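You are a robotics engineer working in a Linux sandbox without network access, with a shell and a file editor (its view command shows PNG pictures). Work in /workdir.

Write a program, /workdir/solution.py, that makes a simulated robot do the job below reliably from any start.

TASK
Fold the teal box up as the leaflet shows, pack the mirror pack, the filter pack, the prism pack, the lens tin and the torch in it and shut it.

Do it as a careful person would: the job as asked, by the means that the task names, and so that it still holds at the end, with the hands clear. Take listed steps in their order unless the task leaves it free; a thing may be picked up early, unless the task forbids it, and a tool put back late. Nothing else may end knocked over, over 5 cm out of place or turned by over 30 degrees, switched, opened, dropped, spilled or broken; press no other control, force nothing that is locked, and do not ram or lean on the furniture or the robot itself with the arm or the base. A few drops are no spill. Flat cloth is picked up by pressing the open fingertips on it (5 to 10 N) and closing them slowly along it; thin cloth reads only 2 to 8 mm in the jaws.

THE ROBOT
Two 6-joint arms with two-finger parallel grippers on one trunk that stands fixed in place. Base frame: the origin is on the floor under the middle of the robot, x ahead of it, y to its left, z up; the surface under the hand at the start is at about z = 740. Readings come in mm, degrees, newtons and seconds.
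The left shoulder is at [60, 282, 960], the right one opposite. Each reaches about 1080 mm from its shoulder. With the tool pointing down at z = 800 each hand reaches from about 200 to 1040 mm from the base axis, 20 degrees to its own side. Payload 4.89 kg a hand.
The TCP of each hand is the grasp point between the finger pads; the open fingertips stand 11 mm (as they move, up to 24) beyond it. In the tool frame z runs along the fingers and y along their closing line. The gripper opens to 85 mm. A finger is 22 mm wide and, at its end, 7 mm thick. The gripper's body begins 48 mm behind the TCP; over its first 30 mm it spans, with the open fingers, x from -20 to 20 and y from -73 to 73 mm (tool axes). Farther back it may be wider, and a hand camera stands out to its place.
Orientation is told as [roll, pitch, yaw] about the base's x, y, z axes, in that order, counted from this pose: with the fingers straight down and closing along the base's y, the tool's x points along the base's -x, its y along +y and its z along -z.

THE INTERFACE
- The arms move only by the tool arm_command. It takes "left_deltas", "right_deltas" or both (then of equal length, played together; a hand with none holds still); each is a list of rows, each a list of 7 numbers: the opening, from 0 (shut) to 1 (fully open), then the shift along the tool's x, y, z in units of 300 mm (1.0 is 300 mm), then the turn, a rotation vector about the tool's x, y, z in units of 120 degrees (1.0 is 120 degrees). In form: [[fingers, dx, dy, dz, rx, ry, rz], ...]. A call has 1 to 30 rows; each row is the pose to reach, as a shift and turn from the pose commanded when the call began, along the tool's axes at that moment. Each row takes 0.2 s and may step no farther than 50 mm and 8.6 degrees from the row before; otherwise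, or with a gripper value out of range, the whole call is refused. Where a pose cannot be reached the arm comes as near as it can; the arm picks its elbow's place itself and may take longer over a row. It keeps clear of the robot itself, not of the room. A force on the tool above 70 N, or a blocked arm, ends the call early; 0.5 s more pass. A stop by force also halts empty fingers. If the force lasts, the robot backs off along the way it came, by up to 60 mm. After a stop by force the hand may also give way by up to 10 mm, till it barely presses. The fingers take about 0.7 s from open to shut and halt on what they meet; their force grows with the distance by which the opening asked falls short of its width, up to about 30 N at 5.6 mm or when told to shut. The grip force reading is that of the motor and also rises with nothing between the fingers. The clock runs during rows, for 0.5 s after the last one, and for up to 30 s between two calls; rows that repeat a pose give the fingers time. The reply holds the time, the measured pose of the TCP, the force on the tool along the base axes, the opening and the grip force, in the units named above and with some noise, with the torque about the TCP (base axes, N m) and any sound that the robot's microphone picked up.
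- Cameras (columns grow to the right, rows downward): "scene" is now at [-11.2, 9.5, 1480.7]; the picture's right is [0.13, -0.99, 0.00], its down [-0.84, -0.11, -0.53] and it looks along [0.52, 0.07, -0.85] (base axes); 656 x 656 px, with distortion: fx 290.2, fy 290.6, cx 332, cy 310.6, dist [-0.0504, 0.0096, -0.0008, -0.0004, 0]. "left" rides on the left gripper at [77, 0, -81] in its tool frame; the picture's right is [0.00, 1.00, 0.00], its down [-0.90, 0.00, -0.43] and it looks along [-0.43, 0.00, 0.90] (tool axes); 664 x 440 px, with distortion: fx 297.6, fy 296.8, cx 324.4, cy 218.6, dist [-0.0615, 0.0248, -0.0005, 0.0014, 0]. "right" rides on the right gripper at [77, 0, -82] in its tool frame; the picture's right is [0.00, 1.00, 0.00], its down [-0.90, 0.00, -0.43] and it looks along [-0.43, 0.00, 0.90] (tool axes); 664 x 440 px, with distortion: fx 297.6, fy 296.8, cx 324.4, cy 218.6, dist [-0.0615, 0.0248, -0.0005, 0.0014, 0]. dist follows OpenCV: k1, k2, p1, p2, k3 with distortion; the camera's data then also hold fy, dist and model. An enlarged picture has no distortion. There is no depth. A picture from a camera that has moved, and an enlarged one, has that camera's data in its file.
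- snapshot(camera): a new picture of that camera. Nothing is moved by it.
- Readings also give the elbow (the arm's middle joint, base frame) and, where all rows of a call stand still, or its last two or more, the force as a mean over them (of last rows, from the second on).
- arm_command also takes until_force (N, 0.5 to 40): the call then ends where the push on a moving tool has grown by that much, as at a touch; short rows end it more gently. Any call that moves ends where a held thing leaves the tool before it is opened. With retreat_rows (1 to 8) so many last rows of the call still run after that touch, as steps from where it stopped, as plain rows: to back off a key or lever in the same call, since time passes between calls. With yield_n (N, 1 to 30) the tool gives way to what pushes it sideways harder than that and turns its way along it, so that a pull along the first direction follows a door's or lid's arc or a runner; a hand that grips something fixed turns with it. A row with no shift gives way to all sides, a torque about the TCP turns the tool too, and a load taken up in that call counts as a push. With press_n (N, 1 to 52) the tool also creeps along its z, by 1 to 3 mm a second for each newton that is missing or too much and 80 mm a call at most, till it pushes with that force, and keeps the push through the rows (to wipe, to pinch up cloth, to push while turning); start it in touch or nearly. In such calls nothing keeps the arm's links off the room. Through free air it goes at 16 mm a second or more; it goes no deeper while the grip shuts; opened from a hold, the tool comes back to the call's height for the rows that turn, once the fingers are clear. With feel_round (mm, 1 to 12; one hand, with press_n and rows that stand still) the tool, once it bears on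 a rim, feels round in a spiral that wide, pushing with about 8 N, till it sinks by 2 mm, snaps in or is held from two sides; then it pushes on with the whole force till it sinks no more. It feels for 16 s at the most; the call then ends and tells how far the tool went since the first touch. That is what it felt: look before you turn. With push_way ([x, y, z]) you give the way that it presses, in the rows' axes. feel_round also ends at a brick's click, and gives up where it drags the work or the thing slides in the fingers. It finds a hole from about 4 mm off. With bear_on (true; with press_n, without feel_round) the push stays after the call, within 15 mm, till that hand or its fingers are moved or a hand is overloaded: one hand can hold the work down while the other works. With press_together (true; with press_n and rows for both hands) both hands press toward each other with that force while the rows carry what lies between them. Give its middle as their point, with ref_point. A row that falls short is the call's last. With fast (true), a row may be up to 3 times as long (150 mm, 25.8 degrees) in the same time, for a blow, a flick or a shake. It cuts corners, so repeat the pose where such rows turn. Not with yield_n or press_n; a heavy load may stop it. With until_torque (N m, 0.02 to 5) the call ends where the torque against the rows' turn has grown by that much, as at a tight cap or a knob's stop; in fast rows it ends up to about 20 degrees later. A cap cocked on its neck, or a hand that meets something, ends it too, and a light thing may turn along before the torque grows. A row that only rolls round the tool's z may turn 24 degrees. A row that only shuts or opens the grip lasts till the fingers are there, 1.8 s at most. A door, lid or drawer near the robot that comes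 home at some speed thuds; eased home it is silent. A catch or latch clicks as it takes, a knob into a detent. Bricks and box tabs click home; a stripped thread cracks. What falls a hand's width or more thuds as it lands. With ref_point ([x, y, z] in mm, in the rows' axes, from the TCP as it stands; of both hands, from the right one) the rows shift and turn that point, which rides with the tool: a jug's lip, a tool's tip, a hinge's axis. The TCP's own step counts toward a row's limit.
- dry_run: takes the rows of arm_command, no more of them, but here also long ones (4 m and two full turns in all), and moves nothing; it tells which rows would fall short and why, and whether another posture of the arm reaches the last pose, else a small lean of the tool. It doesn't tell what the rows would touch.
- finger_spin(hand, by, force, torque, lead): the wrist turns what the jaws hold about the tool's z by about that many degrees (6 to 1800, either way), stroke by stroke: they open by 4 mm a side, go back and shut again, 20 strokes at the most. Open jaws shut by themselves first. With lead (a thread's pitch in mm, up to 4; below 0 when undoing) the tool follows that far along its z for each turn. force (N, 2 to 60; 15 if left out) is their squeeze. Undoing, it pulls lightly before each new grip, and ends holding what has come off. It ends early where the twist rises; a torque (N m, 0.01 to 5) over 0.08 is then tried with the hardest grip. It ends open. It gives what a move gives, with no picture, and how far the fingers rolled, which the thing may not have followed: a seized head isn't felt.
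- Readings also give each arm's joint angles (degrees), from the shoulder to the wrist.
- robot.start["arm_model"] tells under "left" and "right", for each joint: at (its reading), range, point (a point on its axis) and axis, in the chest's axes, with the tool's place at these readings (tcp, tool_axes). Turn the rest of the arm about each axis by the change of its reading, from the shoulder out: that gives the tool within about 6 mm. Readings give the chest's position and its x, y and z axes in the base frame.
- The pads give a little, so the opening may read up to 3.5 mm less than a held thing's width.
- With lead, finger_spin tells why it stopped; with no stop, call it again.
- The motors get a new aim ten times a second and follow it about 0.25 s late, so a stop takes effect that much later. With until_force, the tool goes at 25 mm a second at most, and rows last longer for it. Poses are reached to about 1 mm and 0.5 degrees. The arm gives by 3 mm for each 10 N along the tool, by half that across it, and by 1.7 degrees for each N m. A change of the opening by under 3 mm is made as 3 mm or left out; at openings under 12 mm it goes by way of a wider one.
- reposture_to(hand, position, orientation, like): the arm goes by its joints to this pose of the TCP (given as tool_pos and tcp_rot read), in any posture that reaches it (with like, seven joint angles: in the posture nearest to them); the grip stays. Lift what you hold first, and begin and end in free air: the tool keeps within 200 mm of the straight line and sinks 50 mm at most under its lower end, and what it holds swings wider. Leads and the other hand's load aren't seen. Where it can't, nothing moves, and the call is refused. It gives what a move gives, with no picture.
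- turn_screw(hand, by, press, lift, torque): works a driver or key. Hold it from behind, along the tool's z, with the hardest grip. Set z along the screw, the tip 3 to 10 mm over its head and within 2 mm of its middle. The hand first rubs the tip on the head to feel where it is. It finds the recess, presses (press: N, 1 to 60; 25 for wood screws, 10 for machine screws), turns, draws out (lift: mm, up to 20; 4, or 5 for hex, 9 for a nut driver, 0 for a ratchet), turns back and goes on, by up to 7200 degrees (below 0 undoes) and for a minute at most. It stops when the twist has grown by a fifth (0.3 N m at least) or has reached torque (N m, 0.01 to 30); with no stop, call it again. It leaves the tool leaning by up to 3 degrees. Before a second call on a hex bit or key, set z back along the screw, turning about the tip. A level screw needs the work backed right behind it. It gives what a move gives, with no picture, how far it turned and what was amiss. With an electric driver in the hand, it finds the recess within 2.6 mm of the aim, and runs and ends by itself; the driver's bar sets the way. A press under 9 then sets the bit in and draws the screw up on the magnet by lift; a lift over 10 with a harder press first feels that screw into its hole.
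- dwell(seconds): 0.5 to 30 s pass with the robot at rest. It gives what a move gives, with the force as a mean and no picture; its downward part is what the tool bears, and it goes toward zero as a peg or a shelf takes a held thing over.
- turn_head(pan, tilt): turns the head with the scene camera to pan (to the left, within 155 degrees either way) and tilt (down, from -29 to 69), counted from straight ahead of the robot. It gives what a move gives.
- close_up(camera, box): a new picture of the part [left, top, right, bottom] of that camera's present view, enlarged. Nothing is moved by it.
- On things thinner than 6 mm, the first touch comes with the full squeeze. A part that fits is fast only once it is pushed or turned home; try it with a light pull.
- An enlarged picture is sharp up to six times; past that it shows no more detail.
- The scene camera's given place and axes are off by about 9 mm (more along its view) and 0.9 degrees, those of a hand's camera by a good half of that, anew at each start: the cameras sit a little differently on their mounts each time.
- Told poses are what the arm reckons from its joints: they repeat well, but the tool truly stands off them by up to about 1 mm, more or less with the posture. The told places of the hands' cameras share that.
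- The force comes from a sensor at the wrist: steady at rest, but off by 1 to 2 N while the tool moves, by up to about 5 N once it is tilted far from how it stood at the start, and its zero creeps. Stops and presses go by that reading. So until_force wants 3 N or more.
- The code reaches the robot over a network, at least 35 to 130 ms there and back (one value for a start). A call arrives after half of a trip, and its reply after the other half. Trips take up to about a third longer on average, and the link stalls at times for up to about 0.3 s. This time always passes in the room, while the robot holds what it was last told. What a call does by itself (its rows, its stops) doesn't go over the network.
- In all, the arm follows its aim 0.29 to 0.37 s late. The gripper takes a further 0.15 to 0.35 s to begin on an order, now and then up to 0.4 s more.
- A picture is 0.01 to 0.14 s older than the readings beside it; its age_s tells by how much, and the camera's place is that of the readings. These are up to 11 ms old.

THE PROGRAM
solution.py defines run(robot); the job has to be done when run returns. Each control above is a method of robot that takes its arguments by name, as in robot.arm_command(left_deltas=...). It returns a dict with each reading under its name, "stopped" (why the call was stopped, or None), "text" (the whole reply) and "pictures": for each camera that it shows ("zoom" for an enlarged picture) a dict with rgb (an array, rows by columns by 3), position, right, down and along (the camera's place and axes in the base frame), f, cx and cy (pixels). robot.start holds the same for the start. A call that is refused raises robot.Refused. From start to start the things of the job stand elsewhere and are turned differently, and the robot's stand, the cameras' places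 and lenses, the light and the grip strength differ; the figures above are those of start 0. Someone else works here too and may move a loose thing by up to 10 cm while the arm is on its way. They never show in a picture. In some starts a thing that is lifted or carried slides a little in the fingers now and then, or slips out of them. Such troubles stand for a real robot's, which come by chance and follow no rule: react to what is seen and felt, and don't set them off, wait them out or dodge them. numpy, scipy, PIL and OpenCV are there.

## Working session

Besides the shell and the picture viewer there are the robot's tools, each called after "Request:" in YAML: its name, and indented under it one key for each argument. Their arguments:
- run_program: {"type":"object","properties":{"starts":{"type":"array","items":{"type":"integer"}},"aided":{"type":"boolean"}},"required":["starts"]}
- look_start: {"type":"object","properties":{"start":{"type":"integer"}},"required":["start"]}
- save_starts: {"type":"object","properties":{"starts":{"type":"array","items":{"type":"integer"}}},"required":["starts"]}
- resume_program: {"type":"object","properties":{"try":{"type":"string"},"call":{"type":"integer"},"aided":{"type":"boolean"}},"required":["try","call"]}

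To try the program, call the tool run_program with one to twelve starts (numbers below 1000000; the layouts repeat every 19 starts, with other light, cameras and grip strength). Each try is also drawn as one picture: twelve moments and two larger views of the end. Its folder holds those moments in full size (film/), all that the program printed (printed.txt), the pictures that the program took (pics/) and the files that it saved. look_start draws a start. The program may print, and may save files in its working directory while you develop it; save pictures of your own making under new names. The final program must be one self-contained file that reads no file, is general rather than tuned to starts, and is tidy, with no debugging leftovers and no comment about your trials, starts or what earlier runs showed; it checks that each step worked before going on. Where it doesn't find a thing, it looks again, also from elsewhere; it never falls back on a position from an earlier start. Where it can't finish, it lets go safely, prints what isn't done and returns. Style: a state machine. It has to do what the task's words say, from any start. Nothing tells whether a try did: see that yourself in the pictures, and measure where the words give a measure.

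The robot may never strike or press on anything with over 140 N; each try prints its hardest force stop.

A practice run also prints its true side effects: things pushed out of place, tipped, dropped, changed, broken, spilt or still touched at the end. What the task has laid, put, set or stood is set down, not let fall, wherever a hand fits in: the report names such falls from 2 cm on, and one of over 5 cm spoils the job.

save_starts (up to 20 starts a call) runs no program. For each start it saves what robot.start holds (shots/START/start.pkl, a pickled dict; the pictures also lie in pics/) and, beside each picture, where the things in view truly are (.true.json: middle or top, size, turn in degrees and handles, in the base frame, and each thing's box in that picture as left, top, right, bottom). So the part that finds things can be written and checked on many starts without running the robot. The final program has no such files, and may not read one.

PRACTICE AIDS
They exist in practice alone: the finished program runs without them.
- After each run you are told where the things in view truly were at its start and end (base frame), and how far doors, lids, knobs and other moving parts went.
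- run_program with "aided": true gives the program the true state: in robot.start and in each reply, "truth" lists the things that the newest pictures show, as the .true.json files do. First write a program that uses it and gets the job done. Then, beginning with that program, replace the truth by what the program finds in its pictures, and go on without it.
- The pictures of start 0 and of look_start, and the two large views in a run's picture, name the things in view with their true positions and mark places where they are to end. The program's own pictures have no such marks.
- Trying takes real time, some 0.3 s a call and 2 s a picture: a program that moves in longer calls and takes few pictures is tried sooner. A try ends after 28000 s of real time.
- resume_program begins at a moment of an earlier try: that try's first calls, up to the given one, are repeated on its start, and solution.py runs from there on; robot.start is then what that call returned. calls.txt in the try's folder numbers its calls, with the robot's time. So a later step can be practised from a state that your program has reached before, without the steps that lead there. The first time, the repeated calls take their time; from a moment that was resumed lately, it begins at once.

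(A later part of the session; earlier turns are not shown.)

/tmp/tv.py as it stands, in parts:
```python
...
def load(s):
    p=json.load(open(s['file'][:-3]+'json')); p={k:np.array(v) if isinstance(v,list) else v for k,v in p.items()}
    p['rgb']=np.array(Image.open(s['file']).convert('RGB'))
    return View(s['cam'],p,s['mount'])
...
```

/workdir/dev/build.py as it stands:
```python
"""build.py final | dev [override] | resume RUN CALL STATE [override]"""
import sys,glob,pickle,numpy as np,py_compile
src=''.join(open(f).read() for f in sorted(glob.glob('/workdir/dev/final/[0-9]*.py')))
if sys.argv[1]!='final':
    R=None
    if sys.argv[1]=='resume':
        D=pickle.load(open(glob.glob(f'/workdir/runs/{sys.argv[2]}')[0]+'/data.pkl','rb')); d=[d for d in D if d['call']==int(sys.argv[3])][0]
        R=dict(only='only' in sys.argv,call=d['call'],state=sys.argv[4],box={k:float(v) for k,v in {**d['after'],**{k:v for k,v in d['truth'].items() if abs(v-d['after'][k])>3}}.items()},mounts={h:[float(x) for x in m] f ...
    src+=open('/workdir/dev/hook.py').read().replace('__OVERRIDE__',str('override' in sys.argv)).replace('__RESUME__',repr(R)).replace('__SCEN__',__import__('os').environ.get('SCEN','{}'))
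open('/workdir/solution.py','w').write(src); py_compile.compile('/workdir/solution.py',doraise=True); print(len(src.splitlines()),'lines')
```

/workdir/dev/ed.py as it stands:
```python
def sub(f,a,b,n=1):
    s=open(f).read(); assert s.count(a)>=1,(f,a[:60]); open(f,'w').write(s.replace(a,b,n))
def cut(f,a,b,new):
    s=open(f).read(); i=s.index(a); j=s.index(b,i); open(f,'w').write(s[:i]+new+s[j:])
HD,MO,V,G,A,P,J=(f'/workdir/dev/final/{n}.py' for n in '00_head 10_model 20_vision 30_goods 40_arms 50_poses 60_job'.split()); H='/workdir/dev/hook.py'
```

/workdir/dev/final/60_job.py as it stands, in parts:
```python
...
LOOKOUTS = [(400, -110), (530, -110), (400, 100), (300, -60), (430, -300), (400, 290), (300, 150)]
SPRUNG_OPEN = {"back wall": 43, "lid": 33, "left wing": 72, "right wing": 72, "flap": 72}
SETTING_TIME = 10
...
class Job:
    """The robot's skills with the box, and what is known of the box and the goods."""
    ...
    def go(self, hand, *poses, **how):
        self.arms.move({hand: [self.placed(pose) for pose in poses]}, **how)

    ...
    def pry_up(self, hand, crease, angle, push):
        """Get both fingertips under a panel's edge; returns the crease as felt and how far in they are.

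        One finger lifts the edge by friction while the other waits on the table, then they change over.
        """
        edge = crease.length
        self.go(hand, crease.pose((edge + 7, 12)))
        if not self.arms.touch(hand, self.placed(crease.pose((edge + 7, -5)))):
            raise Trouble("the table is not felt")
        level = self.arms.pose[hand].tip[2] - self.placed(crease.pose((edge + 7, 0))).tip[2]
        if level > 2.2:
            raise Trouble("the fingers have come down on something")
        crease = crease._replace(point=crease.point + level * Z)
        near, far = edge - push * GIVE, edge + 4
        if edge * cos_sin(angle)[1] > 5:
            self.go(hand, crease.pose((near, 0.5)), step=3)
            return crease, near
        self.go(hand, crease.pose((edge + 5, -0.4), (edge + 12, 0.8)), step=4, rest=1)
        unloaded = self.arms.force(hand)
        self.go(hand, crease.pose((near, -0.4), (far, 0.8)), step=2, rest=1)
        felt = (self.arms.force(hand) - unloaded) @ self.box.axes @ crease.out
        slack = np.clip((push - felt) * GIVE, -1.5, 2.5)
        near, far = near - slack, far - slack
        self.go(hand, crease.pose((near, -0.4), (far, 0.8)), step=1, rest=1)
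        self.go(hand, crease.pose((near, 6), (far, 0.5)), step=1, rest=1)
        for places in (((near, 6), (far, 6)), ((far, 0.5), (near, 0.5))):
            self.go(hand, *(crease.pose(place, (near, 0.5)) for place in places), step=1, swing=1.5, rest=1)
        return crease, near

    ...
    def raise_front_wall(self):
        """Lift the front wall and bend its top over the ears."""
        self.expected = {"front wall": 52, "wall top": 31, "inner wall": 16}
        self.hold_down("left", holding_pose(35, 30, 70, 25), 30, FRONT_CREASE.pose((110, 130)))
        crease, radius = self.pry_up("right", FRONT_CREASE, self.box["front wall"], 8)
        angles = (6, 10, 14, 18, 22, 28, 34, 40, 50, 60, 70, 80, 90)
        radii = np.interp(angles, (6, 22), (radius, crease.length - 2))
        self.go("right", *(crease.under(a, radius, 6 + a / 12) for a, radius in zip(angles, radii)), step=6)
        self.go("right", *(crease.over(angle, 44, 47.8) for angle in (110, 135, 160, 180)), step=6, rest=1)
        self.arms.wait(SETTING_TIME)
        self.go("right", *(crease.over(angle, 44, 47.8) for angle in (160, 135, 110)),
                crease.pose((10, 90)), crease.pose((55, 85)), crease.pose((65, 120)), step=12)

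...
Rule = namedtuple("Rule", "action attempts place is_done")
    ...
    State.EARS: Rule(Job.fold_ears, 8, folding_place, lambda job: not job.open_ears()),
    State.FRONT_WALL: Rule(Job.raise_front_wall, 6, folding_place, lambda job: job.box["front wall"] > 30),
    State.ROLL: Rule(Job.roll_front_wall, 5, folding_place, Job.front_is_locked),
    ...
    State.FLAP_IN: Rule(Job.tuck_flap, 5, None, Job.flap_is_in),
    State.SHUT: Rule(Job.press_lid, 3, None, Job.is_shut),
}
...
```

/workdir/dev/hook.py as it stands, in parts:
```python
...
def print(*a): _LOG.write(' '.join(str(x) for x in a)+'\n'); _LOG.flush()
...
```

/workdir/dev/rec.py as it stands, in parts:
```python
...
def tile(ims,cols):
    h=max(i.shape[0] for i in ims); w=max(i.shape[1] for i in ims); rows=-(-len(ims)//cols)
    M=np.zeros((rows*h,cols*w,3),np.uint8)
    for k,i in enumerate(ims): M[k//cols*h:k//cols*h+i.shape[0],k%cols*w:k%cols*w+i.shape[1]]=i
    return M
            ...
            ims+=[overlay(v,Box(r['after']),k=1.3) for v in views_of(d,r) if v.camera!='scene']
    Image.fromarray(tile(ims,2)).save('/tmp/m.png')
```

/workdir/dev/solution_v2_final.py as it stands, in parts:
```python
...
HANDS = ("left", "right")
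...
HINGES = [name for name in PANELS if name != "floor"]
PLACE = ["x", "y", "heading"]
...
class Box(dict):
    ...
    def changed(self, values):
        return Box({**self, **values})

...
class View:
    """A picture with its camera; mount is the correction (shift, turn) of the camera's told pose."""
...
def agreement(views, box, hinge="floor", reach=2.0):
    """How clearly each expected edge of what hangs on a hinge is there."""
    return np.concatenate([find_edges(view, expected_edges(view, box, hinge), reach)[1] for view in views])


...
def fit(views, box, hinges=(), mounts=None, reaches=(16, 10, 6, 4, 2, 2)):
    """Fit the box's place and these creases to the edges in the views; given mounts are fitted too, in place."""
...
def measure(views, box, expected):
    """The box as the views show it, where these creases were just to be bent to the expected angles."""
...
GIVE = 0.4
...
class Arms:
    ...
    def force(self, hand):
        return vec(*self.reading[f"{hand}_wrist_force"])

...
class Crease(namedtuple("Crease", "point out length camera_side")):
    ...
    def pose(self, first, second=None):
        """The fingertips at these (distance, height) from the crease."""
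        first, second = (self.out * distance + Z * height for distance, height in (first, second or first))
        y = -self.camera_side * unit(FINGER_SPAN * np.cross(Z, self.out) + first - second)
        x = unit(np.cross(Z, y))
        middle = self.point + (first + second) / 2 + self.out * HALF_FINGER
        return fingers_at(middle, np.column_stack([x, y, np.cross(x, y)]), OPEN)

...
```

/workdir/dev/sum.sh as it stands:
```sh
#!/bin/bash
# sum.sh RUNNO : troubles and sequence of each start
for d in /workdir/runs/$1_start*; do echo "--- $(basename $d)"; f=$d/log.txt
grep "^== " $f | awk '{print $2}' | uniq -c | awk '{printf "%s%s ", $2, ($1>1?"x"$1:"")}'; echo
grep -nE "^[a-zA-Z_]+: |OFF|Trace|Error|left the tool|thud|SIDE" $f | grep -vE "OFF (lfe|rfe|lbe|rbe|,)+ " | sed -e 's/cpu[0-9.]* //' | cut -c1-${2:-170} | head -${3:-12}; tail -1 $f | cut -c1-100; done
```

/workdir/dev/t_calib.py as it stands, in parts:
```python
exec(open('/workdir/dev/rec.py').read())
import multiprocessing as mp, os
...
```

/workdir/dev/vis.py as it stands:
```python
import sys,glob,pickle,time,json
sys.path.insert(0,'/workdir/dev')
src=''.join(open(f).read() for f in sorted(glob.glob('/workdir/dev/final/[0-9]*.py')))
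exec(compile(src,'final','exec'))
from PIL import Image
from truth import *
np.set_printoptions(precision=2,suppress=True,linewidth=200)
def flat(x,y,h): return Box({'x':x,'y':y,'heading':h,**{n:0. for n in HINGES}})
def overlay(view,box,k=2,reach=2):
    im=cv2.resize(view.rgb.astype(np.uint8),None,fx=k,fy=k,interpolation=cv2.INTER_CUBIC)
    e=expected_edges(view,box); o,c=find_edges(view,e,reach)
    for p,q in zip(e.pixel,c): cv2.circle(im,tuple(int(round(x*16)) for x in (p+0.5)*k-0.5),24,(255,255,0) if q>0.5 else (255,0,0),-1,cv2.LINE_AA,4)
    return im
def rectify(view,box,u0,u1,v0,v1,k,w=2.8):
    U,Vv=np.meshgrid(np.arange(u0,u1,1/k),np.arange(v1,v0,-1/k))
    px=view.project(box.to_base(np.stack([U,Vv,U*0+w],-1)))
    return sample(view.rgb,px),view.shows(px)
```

```bash
cd /workdir && bash dev/sum.sh 074; grep -A28 "== raise_front_wall" runs/074_start236/log.txt | cut -c1-190 | head -70; grep -A14 "== press_lid" runs/074_start236/log.txt | cut -c1-190; grep INSPECT runs/074_start236/log.txt | cut -c1-200 | tail -8
```

```text
--- 074_start236
find_blank raise_first_side slide_box raise_second_side fold_earsx2 raise_front_wall roll_front_wall slide_box lift_lid raise_back_wall fold_wingx2 fold_flap pack_goodx5 guide_wings_in tuck_flap press_lid parkx2 
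168:  INSPECT #172 442s x=520.7(-1.3) y=293.1(+0.1) heading=1.3(+0.3) fw=49.2(-2.1) wt=32.1(-12.6) iw=18.3(+16.8) rfe=78.1(-6.7) agree 79.8,85.9 OFF wt,iw,rfe  
183:    #186 472s l 36.1,30.8,6.8 F -4.3,-1.3,35.0 g0/26 | R -76.3,-10.1,14.9 F -1.2,1.4,1.2 g29/2 | fw=88 wt=97 iw=52 @523,293 !! stopped in row 3 (right hand): the held
528:  INSPECT #507 1158s x=442.5(-1.5) y=293.2(+0.2) heading=1.7(+0.7) bw=89.8(-0.7) lid=80.2(+0.5) flap=80.1(-15.7) agree 84.9,92.8 OFF flap ['filt', 'lens', 'mirr', 'pr
540:  INSPECT #519 1185s x=442.2(-1.8) y=295.3(+2.3) heading=1.7(+0.7) bw=88.7(-0.9) lid=91.7(+1.1) flap=88.0(-1.5) agree 84.1,70.5 OFF y ['filt', 'lens', 'mirr', 'pris',
The box is packed and shut.
== raise_front_wall  #147 376s
    #148 381s L 34.4,30.5,67.2 F 1.3,1.3,0.9 g0/30 | fw=0 wt=0 @521,292
    #149 384s R -212.5,0.1,116.3 F -0.4,-0.3,0.8 g85/0 | fw=0 wt=0 iw=-0 @521,292
    #150 388s L 34.7,31.1,7.4 F 1.6,1.1,2.2 g0/28 | fw=0 wt=0 iw=-0 @521,292 !! stopped in row 17 (left hand): the force on the tool changed by as much as was asked; the commanded pose now l
    #151 389s L 34.6,30.8,6.7 F -3.8,-0.7,27.1 g0/27 | fw=0 wt=0 iw=-0 @521,292
  CONFIRM #152 389s cpu0.1 x=519.2(-1.8) y=293.0(+1.0) heading=1.2(+0.2) agree 66.1   
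    #153 391s l 34.7,30.9,6.7 F -4.3,-1.7,30.6 g0/27 | R -213.8,0.3,-0.2 F -0.2,0.2,0.9 g85/0 | fw=0 wt=0 iw=-0 @521,292
    #154 392s l 34.8,30.9,6.7 F -4.3,-1.3,30.5 g0/27 | R -214.1,-0.4,-12.6 F -0.0,-0.4,0.8 g85/0 | fw=0 wt=0 iw=-0 @521,292 !! stopped in row 5 (right hand): the force on the tool changed by
    #155 394s l 34.8,30.9,6.7 F -4.0,-1.2,30.2 g0/27 | R -215.6,0.8,-12.2 F -0.4,-0.3,0.4 g85/0 | fw=0 wt=0 iw=-0 @521,292
    #156 395s l 34.9,30.9,6.7 F -3.7,-1.1,30.2 g0/27 | R -207.9,0.5,-12.1 F -4.0,-0.3,3.6 g85/0 | fw=-0 wt=0 iw=-0 @521,292
    #157 397s l 35.0,31.0,6.7 F -3.7,-0.8,29.8 g0/27 | R -207.5,0.5,-12.2 F -6.6,-1.9,3.7 g85/0 | fw=-0 wt=0 iw=-0 @521,292
    #158 398s l 35.2,31.2,6.7 F -2.9,-0.7,29.5 g0/27 | R -206.7,-0.5,-10.4 F -4.0,-1.0,-0.5 g85/0 | fw=2 wt=1 iw=1 @521,293
    #159 401s l 35.4,31.2,6.7 F -2.2,-0.7,29.6 g0/27 | R -206.3,-0.3,-10.5 F -3.4,1.3,0.0 g85/1 | fw=2 wt=1 iw=1 @522,293
    #160 403s l 35.6,31.3,6.7 F -1.9,-0.2,29.6 g0/27 | R -202.9,0.6,-12.6 F -3.7,-1.9,0.7 g85/0 | fw=2 wt=1 iw=1 @522,293
    #161 408s l 35.7,31.4,6.7 F -1.2,-0.1,29.0 g0/27 | R -160.6,0.2,62.1 F -4.4,0.5,2.1 g85/0 | fw=29 wt=29 iw=14 @522,293
    #162 411s l 35.8,31.4,6.7 F -0.8,-0.1,29.3 g0/27 | R -104.4,0.6,76.6 F -2.6,0.6,3.1 g85/0 | fw=60 wt=42 iw=13 @522,293
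    #163 415s l 36.0,31.5,6.7 F -0.9,-0.1,29.3 g0/27 | R -58.2,0.6,39.4 F -0.7,-1.1,5.1 g85/0 | fw=91 wt=75 iw=14 @522,293
    #164 425s l 36.1,31.6,6.7 F -0.5,0.6,29.0 g0/26 | r -58.0,0.7,39.0 F -0.1,-0.3,4.4 g85/0 | fw=91 wt=78 iw=11 @522,293
    #165 429s l 36.2,31.6,6.7 F -0.3,0.0,29.0 g0/27 | R -168.1,-0.0,107.4 F -0.5,-0.2,0.3 g85/0 | fw=51 wt=45 iw=2 @522,293
    #166 431s l 36.2,31.6,6.7 F -0.1,-0.2,29.2 g0/27 | R -167.9,-0.3,129.7 F -0.3,-0.5,0.3 g85/0 | fw=51 wt=45 iw=2 @522,293
    #167 434s l 36.2,31.6,6.7 F -0.3,0.2,28.9 g0/28 | R -85.6,-351.6,187.3 F -0.1,0.1,0.2 g85/0 | fw=51 wt=45 @522,293
    #168 436s L 34.0,30.6,228.9 F 1.5,1.5,0.1 g0/30 | wt=45 iw=2 @522,293
    #169 438s L 117.3,25.5,240.6 F -0.5,0.2,-0.3 g85/0 | iw=2 @522,293
    #171 442s L -5.7,0.4,240.3 F -0.1,-0.3,0.0 g85/0 | fw=51 wt=45 iw=2 @522,293
  INSPECT #172 442s cpu0.5 x=520.7(-1.3) y=293.1(+0.1) heading=1.3(+0.3) fw=49.2(-2.1) wt=32.1(-12.6) iw=18.3(+16.8) rfe=78.1(-6.7) agree 79.8,85.9 OFF wt,iw,rfe  
== roll_front_wall  #172 442s
    #173 447s L 35.6,30.8,67.6 F 0.9,1.6,0.9 g0/30 | fw=51 wt=45 iw=2 @522,293
    #174 450s R -129.9,-29.6,170.2 F -0.6,0.0,0.5 g85/0 | fw=51 wt=45 iw=2 @522,293
    #175 454s L 35.2,30.6,7.4 F 1.5,1.0,2.1 g0/27 | fw=51 wt=45 iw=2 @522,293 !! stopped in row 17 (left hand): the force on the tool changed by as much as was asked; the commanded pose now 
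== press_lid  #507 1158s
    #508 1161s L 14.9,277.0,190.7 F -0.9,0.4,-0.8 g85/0 | lid=80 @444,293
    #509 1164s R -65.1,-0.0,98.8 F 0.1,-0.1,2.1 g0/29 | lid=80 flap=96 @444,293
    #510 1167s R -65.1,0.1,54.1 F 0.6,0.3,3.3 g0/30 | lid=91 flap=90 @444,293
    #511 1170s lid=91 flap=90 @444,293
    #512 1171s R -64.9,-0.1,109.5 F 0.4,0.1,1.9 g0/30 | lid=91 flap=90 @444,293
    #513 1173s R -65.1,-0.0,129.6 F 0.5,0.2,1.6 g0/30 | lid=91 flap=90 @444,293
    #514 1176s R -14.7,-352.7,190.8 F -0.4,-0.1,0.5 g85/0 | lid=91 @444,293
    #515 1178s L 14.9,276.7,240.5 F -1.3,0.3,-1.0 g85/0 | lid=91 @444,293
    #516 1181s L -0.1,25.2,240.5 F -1.2,0.4,-0.8 g85/0 | lid=91 flap=90 @444,293
    #518 1185s L 21.9,-0.2,240.1 F -1.8,1.1,-0.6 g85/0 | bw=90 lid=91 @444,293
  INSPECT #519 1185s cpu0.3 x=442.2(-1.8) y=295.3(+2.3) heading=1.7(+0.7) bw=88.7(-0.9) lid=91.7(+1.1) flap=88.0(-1.5) agree 84.1,70.5 OFF y ['filt', 'lens', 'mirr', 'pris', 'torc'] 
== park ('left',) #519 1185s
    #520 1188s L 14.7,275.1,190.9 F -0.9,0.6,-0.4 g85/0 |  @444,293
== park ('right',) #520 1188s
  INSPECT #367 886s cpu0.2 x=445.3(-0.7) y=294.0(+0.0) heading=1.2(+0.2) agree 84.5,79.5  ['mirr'] 
  INSPECT #391 934s cpu0.3 x=444.9(-1.1) y=294.2(+0.2) heading=1.2(+0.2) agree 83.7,77.3  ['filt', 'mirr'] 
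  INSPECT #415 981s cpu0.3 x=445.2(-0.8) y=294.2(+0.2) heading=1.2(+0.2) agree 85.6,77.2  ['filt', 'mirr', 'pris'] 
  INSPECT #439 1028s cpu0.6 x=445.2(-0.8) y=294.2(+0.2) heading=1.2(+0.2) agree 79.5,76.2  ['filt', 'lens', 'mirr', 'pris'] 
  INSPECT #463 1076s cpu0.6 x=445.3(-0.7) y=294.2(+0.2) heading=1.2(+0.2) agree 85.9,73.5  ['filt', 'lens', 'mirr', 'pris', 'torc'] 
  INSPECT #486 1121s cpu0.3 x=442.7(-1.3) y=294.3(+0.3) heading=1.4(+0.4) bw=88.7(-0.8) lid=69.8(+1.1) lw=88.0(+0.4) rw=88.0(+0.4) agree 85.2,92.4  ['filt', 'lens', 'mirr', 'pris', 'torc'] 
  INSPECT #507 1158s cpu0.3 x=442.5(-1.5) y=293.2(+0.2) heading=1.7(+0.7) bw=89.8(-0.7) lid=80.2(+0.5) flap=80.1(-15.7) agree 84.9,92.8 OFF flap ['filt', 'lens', 'mirr', 'pris', 'torc'] 
  INSPECT #519 1185s cpu0.3 x=442.2(-1.8) y=295.3(+2.3) heading=1.7(+0.7) bw=88.7(-0.9) lid=91.7(+1.1) flap=88.0(-1.5) agree 84.1,70.5 OFF y ['filt', 'lens', 'mirr', 'pris', 'torc'] 
```

```bash
cd /workdir && head -5 runs/072_start236/calls.txt | cut -c1-300; sed -n 165,200p runs/072_start236/calls.txt | cut -c1-200; ls runs/072_start236/pics | grep png | tr '\n' ' '
```

```text
1 0.1 s snapshot
2 3.0 s arm_command
3 4.5 s arm_command
4 8.5 s arm_command
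5 8.5 s snapshot
165 410.8 s snapshot
166 414.4 s arm_command
167 414.4 s snapshot
168 419.3 s arm_command
169 422.4 s arm_command
170 426.5 s arm_command
171 427.8 s arm_command
172 427.9 s snapshot
173 429.3 s arm_command
174 431.0 s arm_command
175 432.1 s arm_command
176 434.1 s arm_command
177 435.6 s arm_command
178 437.4 s arm_command
179 439.9 s arm_command
180 442.2 s arm_command
181 446.9 s arm_command
182 449.7 s arm_command
183 453.4 s arm_command
184 464.0 s dwell
185 467.9 s arm_command
186 469.4 s arm_command
187 472.6 s arm_command
188 475.1 s arm_command
189 477.4 s arm_command
190 477.5 s snapshot
191 481.1 s arm_command
192 481.1 s snapshot
193 485.7 s arm_command
194 488.8 s arm_command
195 492.9 s arm_command
196 494.3 s arm_command
197 494.3 s snapshot
198 495.7 s arm_command
199 497.4 s arm_command
200 498.8 s arm_command
000_left.png 000_right.png 000_scene.png 001_scene.png 006_left.png 008_left.png 012_left.png 017_right.png 020_right.png 022_right.png 026_scene.png 031_left.png 033_left.png 037_left.png 042_right.png 045_right.png 047_right.png 059_left.png 084_left.png 086_left.png 088_left.png 100_left.png 102_left.png 108_right.png 129_left.png 131_left.png 137_right.png 164_left.png 166_left.png 172_left.png 201_left.png 203_left.png 209_right.png 229_left.png 231_left.png 236_right.png 256_left.png 258_left.png 264_right.png 283_left.png 285_left.png 290_right.png 310_left.png 312_left.png 314_left.png 324_left.png 326_left.png 331_right.png 367_left.png 369_left.png 371_left.png 380_left.png 382_left.png 387_left.png 407_left.png 409_left.png 414_left.png 430_left.png 432_left.png 437_left.png 454_left.png 456_left.png 461_left.png 479_left.png 481_left.png 486_left.png 503_left.png 505_left.png 509_right.png 511_right.png 516_right.png 517_right.png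 528_left.png 530_left.png 534_right.png 536_right.png 541_right.png 542_right.png 553_left.png 555_left.png 559_right.png 561_right.png 566_right.png 567_right.png 577_left.png 579_left.png 583_right.png 585_right.png 591_right.png 592_right.png 602_left.png 604_left.png 608_right.png 610_right.png 625_left.png 627_left.png 631_right.png 633_right.png 638_right.png 639_right.png 649_left.png 651_left.png 673_left.png 675_left.png 694_left.png 696_left.png 707_left.png 709_left.png 719_left.png 721_left.png 731_left.png 733_left.png 
```

```bash
cd /workdir && cat > /tmp/t2.py <<'E'
exec(open('/workdir/dev/rec.py').read())
d='/workdir/runs/072_start236/pics/'
def V(n,m):
    f=glob.glob(d+f'{n:03d}_*.png')[0]; cam=f.split('_')[-1][:-4]; p=json.load(open(f[:-4]+'.json'))
    p={k:(np.array(x) if isinstance(x,list) else x) for k,x in p.items()}
    return View(cam,{**p,'rgb':np.array(Image.open(f).convert('RGB'))},m[cam])
ims=[]
for tag,reaches in (('old',(16,10,6,4,2,2)),('new',(16,16,12,12))):
    m={h:np.zeros(6) for h in HANDS}
    for group in ((6,8,12,17,20,22),(31,33,37,42,45,47)):
        vs=[V(n,m) for n in group]
        f=fit(vs,fit(vs[:1],flat(535,177,7)),mounts=m,reaches=reaches)
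        print(tag,[round(float(f[k]),1) for k in PLACE],m,[round(float(agreement([v],f).mean()),2) for v in vs])
    b=flat(515,290,0).changed({h:86 for h in HINGES if 'side' in h or 'ear' in h})
    for pair in ((201,203),(229,231),(256,258),(283,285),(310,312)):
        vs=[V(n,m) for n in pair]; b=measure(vs,b,{"front wall": 52, "wall top": 31, "inner wall": 16} if pair[0]>201 else {h:86 for h in HINGES if 'side' in h or 'ear' in h})
        print('  ',pair,{k:round(float(b[k]),1) for k in PLACE+['front wall','wall top','inner wall']},agreement(vs,b).mean().round(2))
        if tag=='old' and pair[0] in (229,256): ims.append(overlay(vs[1],b,k=1.3))
    b=flat(443,291,0).changed({h:89 for h in HINGES}).changed({'lid':70,'flap':70})
    for pair,e in (((673,675),{"back wall": 89, "lid": 70, "left wing": 88, "right wing": 88}),((694,696),{"back wall": 89, "lid": 81, "flap": 94}),*[(p,{"back wall": 88, "lid": 92, "flap": 88}) for p in ((707,709),(719,721),(731,733))]):
        vs=[V(n,m) for n in pair]; b=measure(vs,b,e)
        print('  ',pair,{k:round(float(b[k]),1) for k in PLACE+['back wall','lid','flap']},agreement(vs,b).mean().round(2))
        if tag=='old' and pair[0] in (707,731): ims+=[overlay(v,b,k=1.3) for v in vs]
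Image.fromarray(tile(ims,2)).save('/tmp/m.png')
E
python3 /tmp/t2.py
```

```text
old [536.4, 176.0, 6.9] {'left': array([-1.7 , -2.88, -5.3 , -0.48, -0.21,  0.22]), 'right': array([ 2.  , -0.78,  4.03, -0.01,  0.08, -0.03])} [0.99, 0.6, 0.96, 0.92, 0.92, 0.99]
old [536.1, 175.9, 7.0] {'left': array([-1.6 , -3.29, -5.37, -0.56, -0.16,  0.16]), 'right': array([ 1.66, -0.79,  4.21, -0.02,  0.16, -0.1 ])} [0.98, 0.72, 0.96, 0.94, 0.93, 0.98]
   (201, 203) {'x': 519.1, 'y': 291.6, 'heading': 1.1, 'front wall': 0.0, 'wall top': 0.0, 'inner wall': 0.0} 0.81
   (229, 231) {'x': 520.4, 'y': 291.7, 'heading': 1.2, 'front wall': -1.7, 'wall top': 2.8, 'inner wall': 3.3} 0.82
   (256, 258) {'x': 521.9, 'y': 292.1, 'heading': 1.4, 'front wall': -1.1, 'wall top': 1.8, 'inner wall': 3.1} 0.74
   (283, 285) {'x': 523.1, 'y': 292.7, 'heading': 1.6, 'front wall': -1.6, 'wall top': 1.3, 'inner wall': 3.3} 0.77
   (310, 312) {'x': 524.7, 'y': 293.8, 'heading': 1.6, 'front wall': 36.3, 'wall top': 37.5, 'inner wall': 23.4} 0.78
   (673, 675) {'x': 441.3, 'y': 293.0, 'heading': 0.8, 'back wall': 88.3, 'lid': 72.7, 'flap': 70.0} 0.83
   (694, 696) {'x': 435.7, 'y': 290.7, 'heading': 0.9, 'back wall': 88.9, 'lid': 80.0, 'flap': 80.2} 0.8
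   (707, 709) {'x': 435.5, 'y': 292.8, 'heading': 0.8, 'back wall': 87.8, 'lid': 92.6, 'flap': 88.0} 0.63
   (719, 721) {'x': 435.2, 'y': 293.0, 'heading': 0.8, 'back wall': 87.7, 'lid': 93.2, 'flap': 88.0} 0.63
   (731, 733) {'x': 435.4, 'y': 293.0, 'heading': 0.8, 'back wall': 87.6, 'lid': 92.6, 'flap': 88.0} 0.63
new [535.3, 176.5, 7.1] {'left': array([-0.7 , -2.29, -5.02, -0.54, -0.14,  0.02]), 'right': array([ 2.11, -1.27,  3.92, -0.07,  0.21, -0.28])} [0.99, 0.94, 0.96, 0.92, 0.92, 0.98]
new [535.1, 176.4, 7.2] {'left': array([-0.54, -2.38, -5.05, -0.55, -0.08, -0.06]), 'right': array([ 1.68, -1.34,  4.08, -0.08,  0.28, -0.35])} [0.98, 0.96, 0.96, 0.93, 0.94, 0.98]
   (201, 203) {'x': 520.0, 'y': 292.3, 'heading': 1.0, 'front wall': 0.0, 'wall top': 0.0, 'inner wall': 0.0} 0.88
   (229, 231) {'x': 521.4, 'y': 292.2, 'heading': 1.1, 'front wall': -0.5, 'wall top': 1.0, 'inner wall': 2.4} 0.89
   (256, 258) {'x': 522.8, 'y': 292.7, 'heading': 1.3, 'front wall': -0.9, 'wall top': 1.0, 'inner wall': 3.5} 0.87
   (283, 285) {'x': 524.2, 'y': 293.2, 'heading': 1.4, 'front wall': -0.8, 'wall top': -0.4, 'inner wall': 3.5} 0.88
   (310, 312) {'x': 525.7, 'y': 293.6, 'heading': 1.7, 'front wall': 40.6, 'wall top': 35.5, 'inner wall': 21.3} 0.84
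   (673, 675) {'x': 442.2, 'y': 293.6, 'heading': 1.1, 'back wall': 87.7, 'lid': 72.4, 'flap': 70.0} 0.9
   (694, 696) {'x': 436.6, 'y': 292.4, 'heading': 1.1, 'back wall': 88.6, 'lid': 81.2, 'flap': 79.0} 0.9
   (707, 709) {'x': 436.5, 'y': 294.0, 'heading': 1.1, 'back wall': 87.6, 'lid': 91.8, 'flap': 88.0} 0.78
   (719, 721) {'x': 436.1, 'y': 294.2, 'heading': 1.1, 'back wall': 87.4, 'lid': 91.6, 'flap': 88.0} 0.76
   (731, 733) {'x': 436.4, 'y': 294.3, 'heading': 1.1, 'back wall': 87.4, 'lid': 91.8, 'flap': 88.0} 0.77
```

View /tmp/m.png

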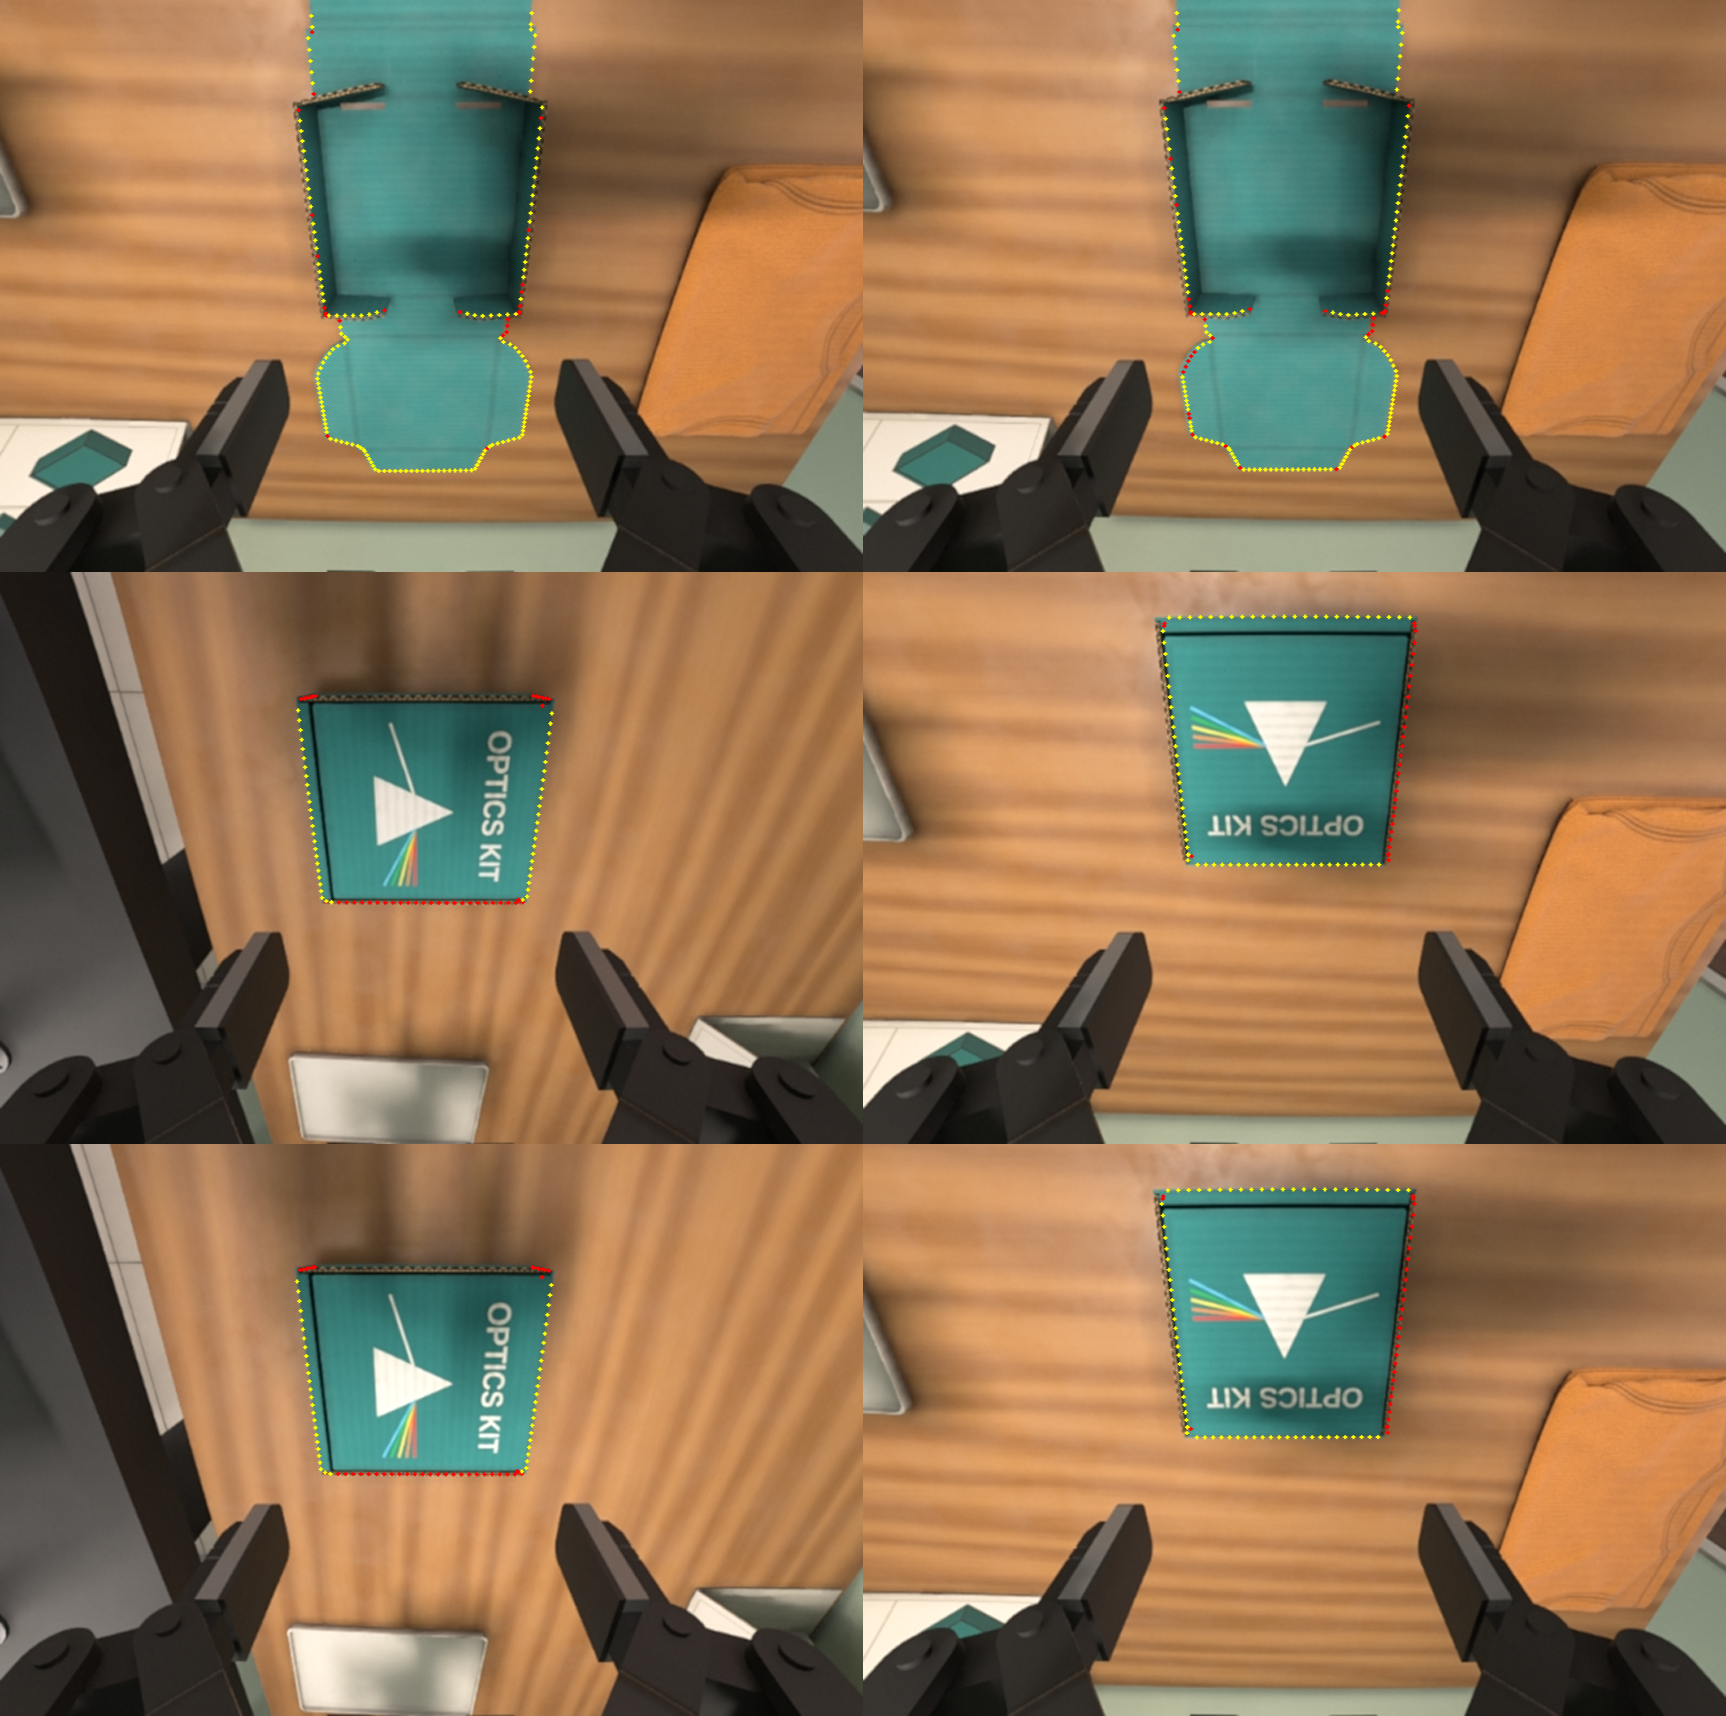

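```bash
cd /workdir && cat > dev/t_margin.py <<'E'
import glob,re,os,sys,collections,numpy as np
np.set_printoptions(precision=1,suppress=True,linewidth=200)
lo=int(sys.argv[1]) if len(sys.argv)>1 else 46
pry=collections.defaultdict(list); agree=collections.defaultdict(list); conf=collections.defaultdict(list); reps=collections.defaultdict(list); trouble=collections.Counter()
for f in sorted(glob.glob('/workdir/runs/0*/log.txt')):
    run=f.split('/')[-2]
    if int(run[:3])<lo or 66<=int(run[:3])<=70: continue
    blocks=re.split(r'^== ',open(f).read(),flags=re.M)[1:]
    c=collections.Counter(b.split()[0] for b in blocks)
    if c['find_blank']:
        for k,n in c.items(): reps[k].append(n)
    for b in blocks:
        name=b.split()[0]; L=b.splitlines()
        for l in L:
            m=re.search(r'(INSPECT|CONFIRM).*agree ([\d.,nan]+)',l)
            if m: (agree if m.group(1)=='INSPECT' else conf)[name].append((float(np.mean([float(x) for x in m.group(2).split(',')[-2:]])),run))
            if re.match(r'^[a-z_]+: ',l): trouble[l[:70]]+=1
        if name in('raise_front_wall','lift_lid','raise_first_side','raise_second_side'):
            i=[k for k,l in enumerate(L) if 'CONFIRM' in l]
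            ins=[l for l in L if 'INSPECT' in l]
            if not i or not ins or len(L)<i[0]+10: continue
            F=[]
            for l in L[i[0]+3:i[0]+9]:
                m=re.search(r' [LR] [-\d.,]+ F ([-\d.]+),([-\d.]+),([-\d.]+)',l)
                if m: F.append([float(x) for x in m.groups()])
            if len(F)<6: continue
            F=np.array(F); k=1 if 'side' in name else 0
            m=re.search(r' (?:fw|lid|ls|rs)=([-\d.]+)',ins[0])
            pry[name].append((run,np.abs(F[1:,k]-F[0,k]),float(m.group(1)) if m else -1))
for name,rows in pry.items():
    A=np.array([r[1] for r in rows]); print(name,len(rows),'mean',A.mean(0),'sd',A.std(0),'min',A.min(0),'max',A.max(0))
    for r in rows:
        if r[2]<14: print('    fail',*r)
for tag,D in (('inspect',agree),('confirm',conf)):
    for name,rows in D.items(): print(tag,name,len(rows),[(round(a),r[:3]+r[9:]) for a,r in sorted(rows)[:4]])
for k,v in reps.items(): print(k,sorted(collections.Counter(v).items()))
for k,n in trouble.most_common(): print(n,k)
E
python3 dev/t_margin.py 54
```

```text
raise_first_side 43 mean [ 9.6 10.9  8.9  8.8 11.1] sd [2.2 1.  1.3 1.9 1.1] min [4.  6.8 5.9 5.4 8.5] max [13.3 12.9 11.3 12.8 13.3]
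raise_second_side 43 mean [11.  11.1  8.5  8.7 10.5] sd [2.3 0.9 1.1 1.3 1.1] min [6.9 9.3 6.5 3.9 8.1] max [16.5 14.4 10.6 11.4 12.6]
raise_front_wall 43 mean [4.9 6.6 5.1 4.2 5.1] sd [1.7 0.7 1.1 1.1 1. ] min [1.9 5.  3.2 1.9 3.3] max [8.8 8.3 7.3 6.3 7. ]
lift_lid 43 mean [6.9 6.9 6.9 7.2 8.4] sd [2.1 1.  1.  1.4 1.1] min [2.6 5.3 4.1 3.9 6.2] max [12.6  9.6  9.1 10.1 12.4]
inspect raise_first_side 43 [(95, '074236'), (95, '060143'), (95, '054117'), (96, '054116')]
inspect slide_box 95 [(82, '056123'), (86, '054118'), (87, '054120'), (88, '057131')]
inspect raise_second_side 43 [(93, '054119'), (93, '054118'), (93, '074236'), (94, '057133')]
inspect fold_ears 86 [(87, '054119'), (87, '063151'), (87, '060145'), (88, '060143')]
inspect raise_front_wall 43 [(71, '054120'), (77, '057129'), (77, '060140'), (77, '060139')]
inspect roll_front_wall 45 [(87, '054116'), (87, '057133'), (87, '054118'), (88, '057130')]
inspect lift_lid 43 [(85, '057133'), (86, '054120'), (86, '057130'), (87, '054117')]
inspect raise_back_wall 43 [(67, '057129'), (76, '057130'), (82, '074236'), (82, '063151')]
inspect fold_wing 89 [(64, '057129'), (65, '057129'), (65, '057129'), (66, '057129')]
inspect fold_flap 44 [(64, '057129'), (80, '057130'), (81, '063151'), (81, '054120')]
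inspect pack_good 253 [(62, '057129'), (62, '057129'), (63, '057129'), (64, '057129')]
inspect guide_wings_in 50 [(1, '057129'), (1, '057129'), (82, '060146'), (82, '060146')]
inspect tuck_flap 44 [(0, '054123'), (0, '054123'), (86, '057130'), (88, '054120')]
inspect press_lid 43 [(73, '057130'), (75, '063151'), (75, '060142'), (76, '057125')]
inspect _tuck 2 [(83, '056123'), (90, '056123')]
confirm raise_first_side 43 [(47, '060144'), (76, '054117'), (77, '057134'), (78, '060137')]
confirm slide_box 95 [(51, '057130'), (56, '057134'), (60, '060146'), (60, '057133')]
confirm raise_second_side 43 [(67, '054121'), (70, '060145'), (81, '057130'), (82, '060144')]
confirm fold_ears 86 [(53, '054121'), (62, '054113'), (62, '057130'), (70, '054121')]
confirm raise_front_wall 43 [(34, '057130'), (56, '054113'), (66, '074236'), (67, '063119')]
confirm roll_front_wall 45 [(4, '063119'), (6, '054119'), (8, '057129'), (9, '059129')]
confirm lift_lid 43 [(39, '054121'), (50, '057130'), (58, '054120'), (60, '060144')]
confirm raise_back_wall 43 [(63, '057130'), (69, '063148'), (76, '054118'), (76, '054120')]
confirm fold_wing 86 [(68, '057129'), (72, '054118'), (74, '057130'), (74, '060140')]
confirm fold_flap 44 [(70, '057129'), (74, '057130'), (75, '060144'), (75, '060140')]
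confirm pack_good 224 [(1, '057130'), (4, '057130'), (6, '057130'), (7, '057130')]
find_blank [(1, 43), (4, 1)]
raise_first_side [(1, 43)]
slide_box [(2, 35), (3, 8)]
raise_second_side [(1, 43)]
fold_ears [(2, 43)]
raise_front_wall [(1, 43)]
roll_front_wall [(1, 43)]
lift_lid [(1, 43)]
raise_back_wall [(1, 43)]
fold_wing [(2, 42), (5, 1)]
fold_flap [(1, 43)]
pack_good [(5, 30), (6, 2), (7, 7), (8, 1), (10, 2), (14, 1)]
guide_wings_in [(1, 42), (4, 1)]
tuck_flap [(1, 41)]
press_lid [(1, 40)]
park [(2, 44)]
7 pack_good: the box is not where it was
5 pack_good: a good has slipped out of the fingers
4 inspect: the box doesn't look as it should
4 guide_wings_in: a pose is out of reach
4 let_go: a pose is out of reach
4 find_blank: the views of the blank don't agree
3 pack_good: the filter pack is not in the fingers
3 fold_wing: the finger has met something else than the floor
2 pack_good: the torch is not in the fingers
2 pack_good: the prism pack is not in the fingers
1 pack_good: the prism pack is not where it was
1 pack_good: the fingers don't get round the prism pack
1 pack_good: the fingers don't get round the mirror pack
1 pack_good: the lens tin is not where it was
1 pack_good: the fingers don't get round the lens tin
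1 pack_good: the filter pack is not where it was
1 pack_good: the fingers don't get round the filter pack
1 pack_good: the lens tin is not in the fingers
```

```bash
cd /workdir && python3 - <<'E'
exec(open('dev/ed.py').read())
sub(J,'''        felt = (self.arms.force(hand) - unloaded) @ self.box.axes @ crease.out
        slack = np.clip((push - felt) * GIVE, -1.5, 2.5)
        near, far = near - slack, far - slack
        self.go(hand, crease.pose((near, -0.4), (far, 0.8)), step=1, rest=1)
''','''        for _ in range(2):
            missing = push - (self.arms.force(hand) - unloaded) @ self.box.axes @ crease.out
            slack = np.clip(missing * GIVE, -1.5, 2.5)
            near, far = near - slack, far - slack
            self.go(hand, crease.pose((near, -0.4), (far, 0.8)), step=1, rest=1)
            if abs(missing) < 5:
                break
''')
sub(J,'Rule(Job.raise_front_wall, 6,','Rule(Job.raise_front_wall, 8,')
sub(J,'Rule(Job.press_lid, 3,','Rule(Job.press_lid, 4,')
E
diff -r dev/final dev/final_v2; python3 dev/build.py dev
```

```text
diff -r dev/final/60_job.py dev/final_v2/60_job.py
100,101c100,101
<         box = fit(views, box, mounts=self.mounts, reaches=(16, 16, 12, 12))
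<         if min(agreement([view], box, reach=4.0).mean() for view in views) < 0.7:
---
>         box = fit(views, box, mounts=self.mounts)
>         if min(agreement([view], box).mean() for view in views) < 0.7:
257,263c257,260
<         for _ in range(2):
<             missing = push - (self.arms.force(hand) - unloaded) @ self.box.axes @ crease.out
<             slack = np.clip(missing * GIVE, -1.5, 2.5)
<             near, far = near - slack, far - slack
<             self.go(hand, crease.pose((near, -0.4), (far, 0.8)), step=1, rest=1)
<             if abs(missing) < 5:
<                 break
---
>         felt = (self.arms.force(hand) - unloaded) @ self.box.axes @ crease.out
>         slack = np.clip((push - felt) * GIVE, -1.5, 2.5)
>         near, far = near - slack, far - slack
>         self.go(hand, crease.pose((near, -0.4), (far, 0.8)), step=1, rest=1)
703c700
<     State.FRONT_WALL: Rule(Job.raise_front_wall, 8, folding_place, lambda job: job.box["front wall"] > 30),
---
>     State.FRONT_WALL: Rule(Job.raise_front_wall, 6, folding_place, lambda job: job.box["front wall"] > 30),
712c709
<     State.SHUT: Rule(Job.press_lid, 4, None, Job.is_shut),
---
>     State.SHUT: Rule(Job.press_lid, 3, None, Job.is_shut),
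1670 lines
```

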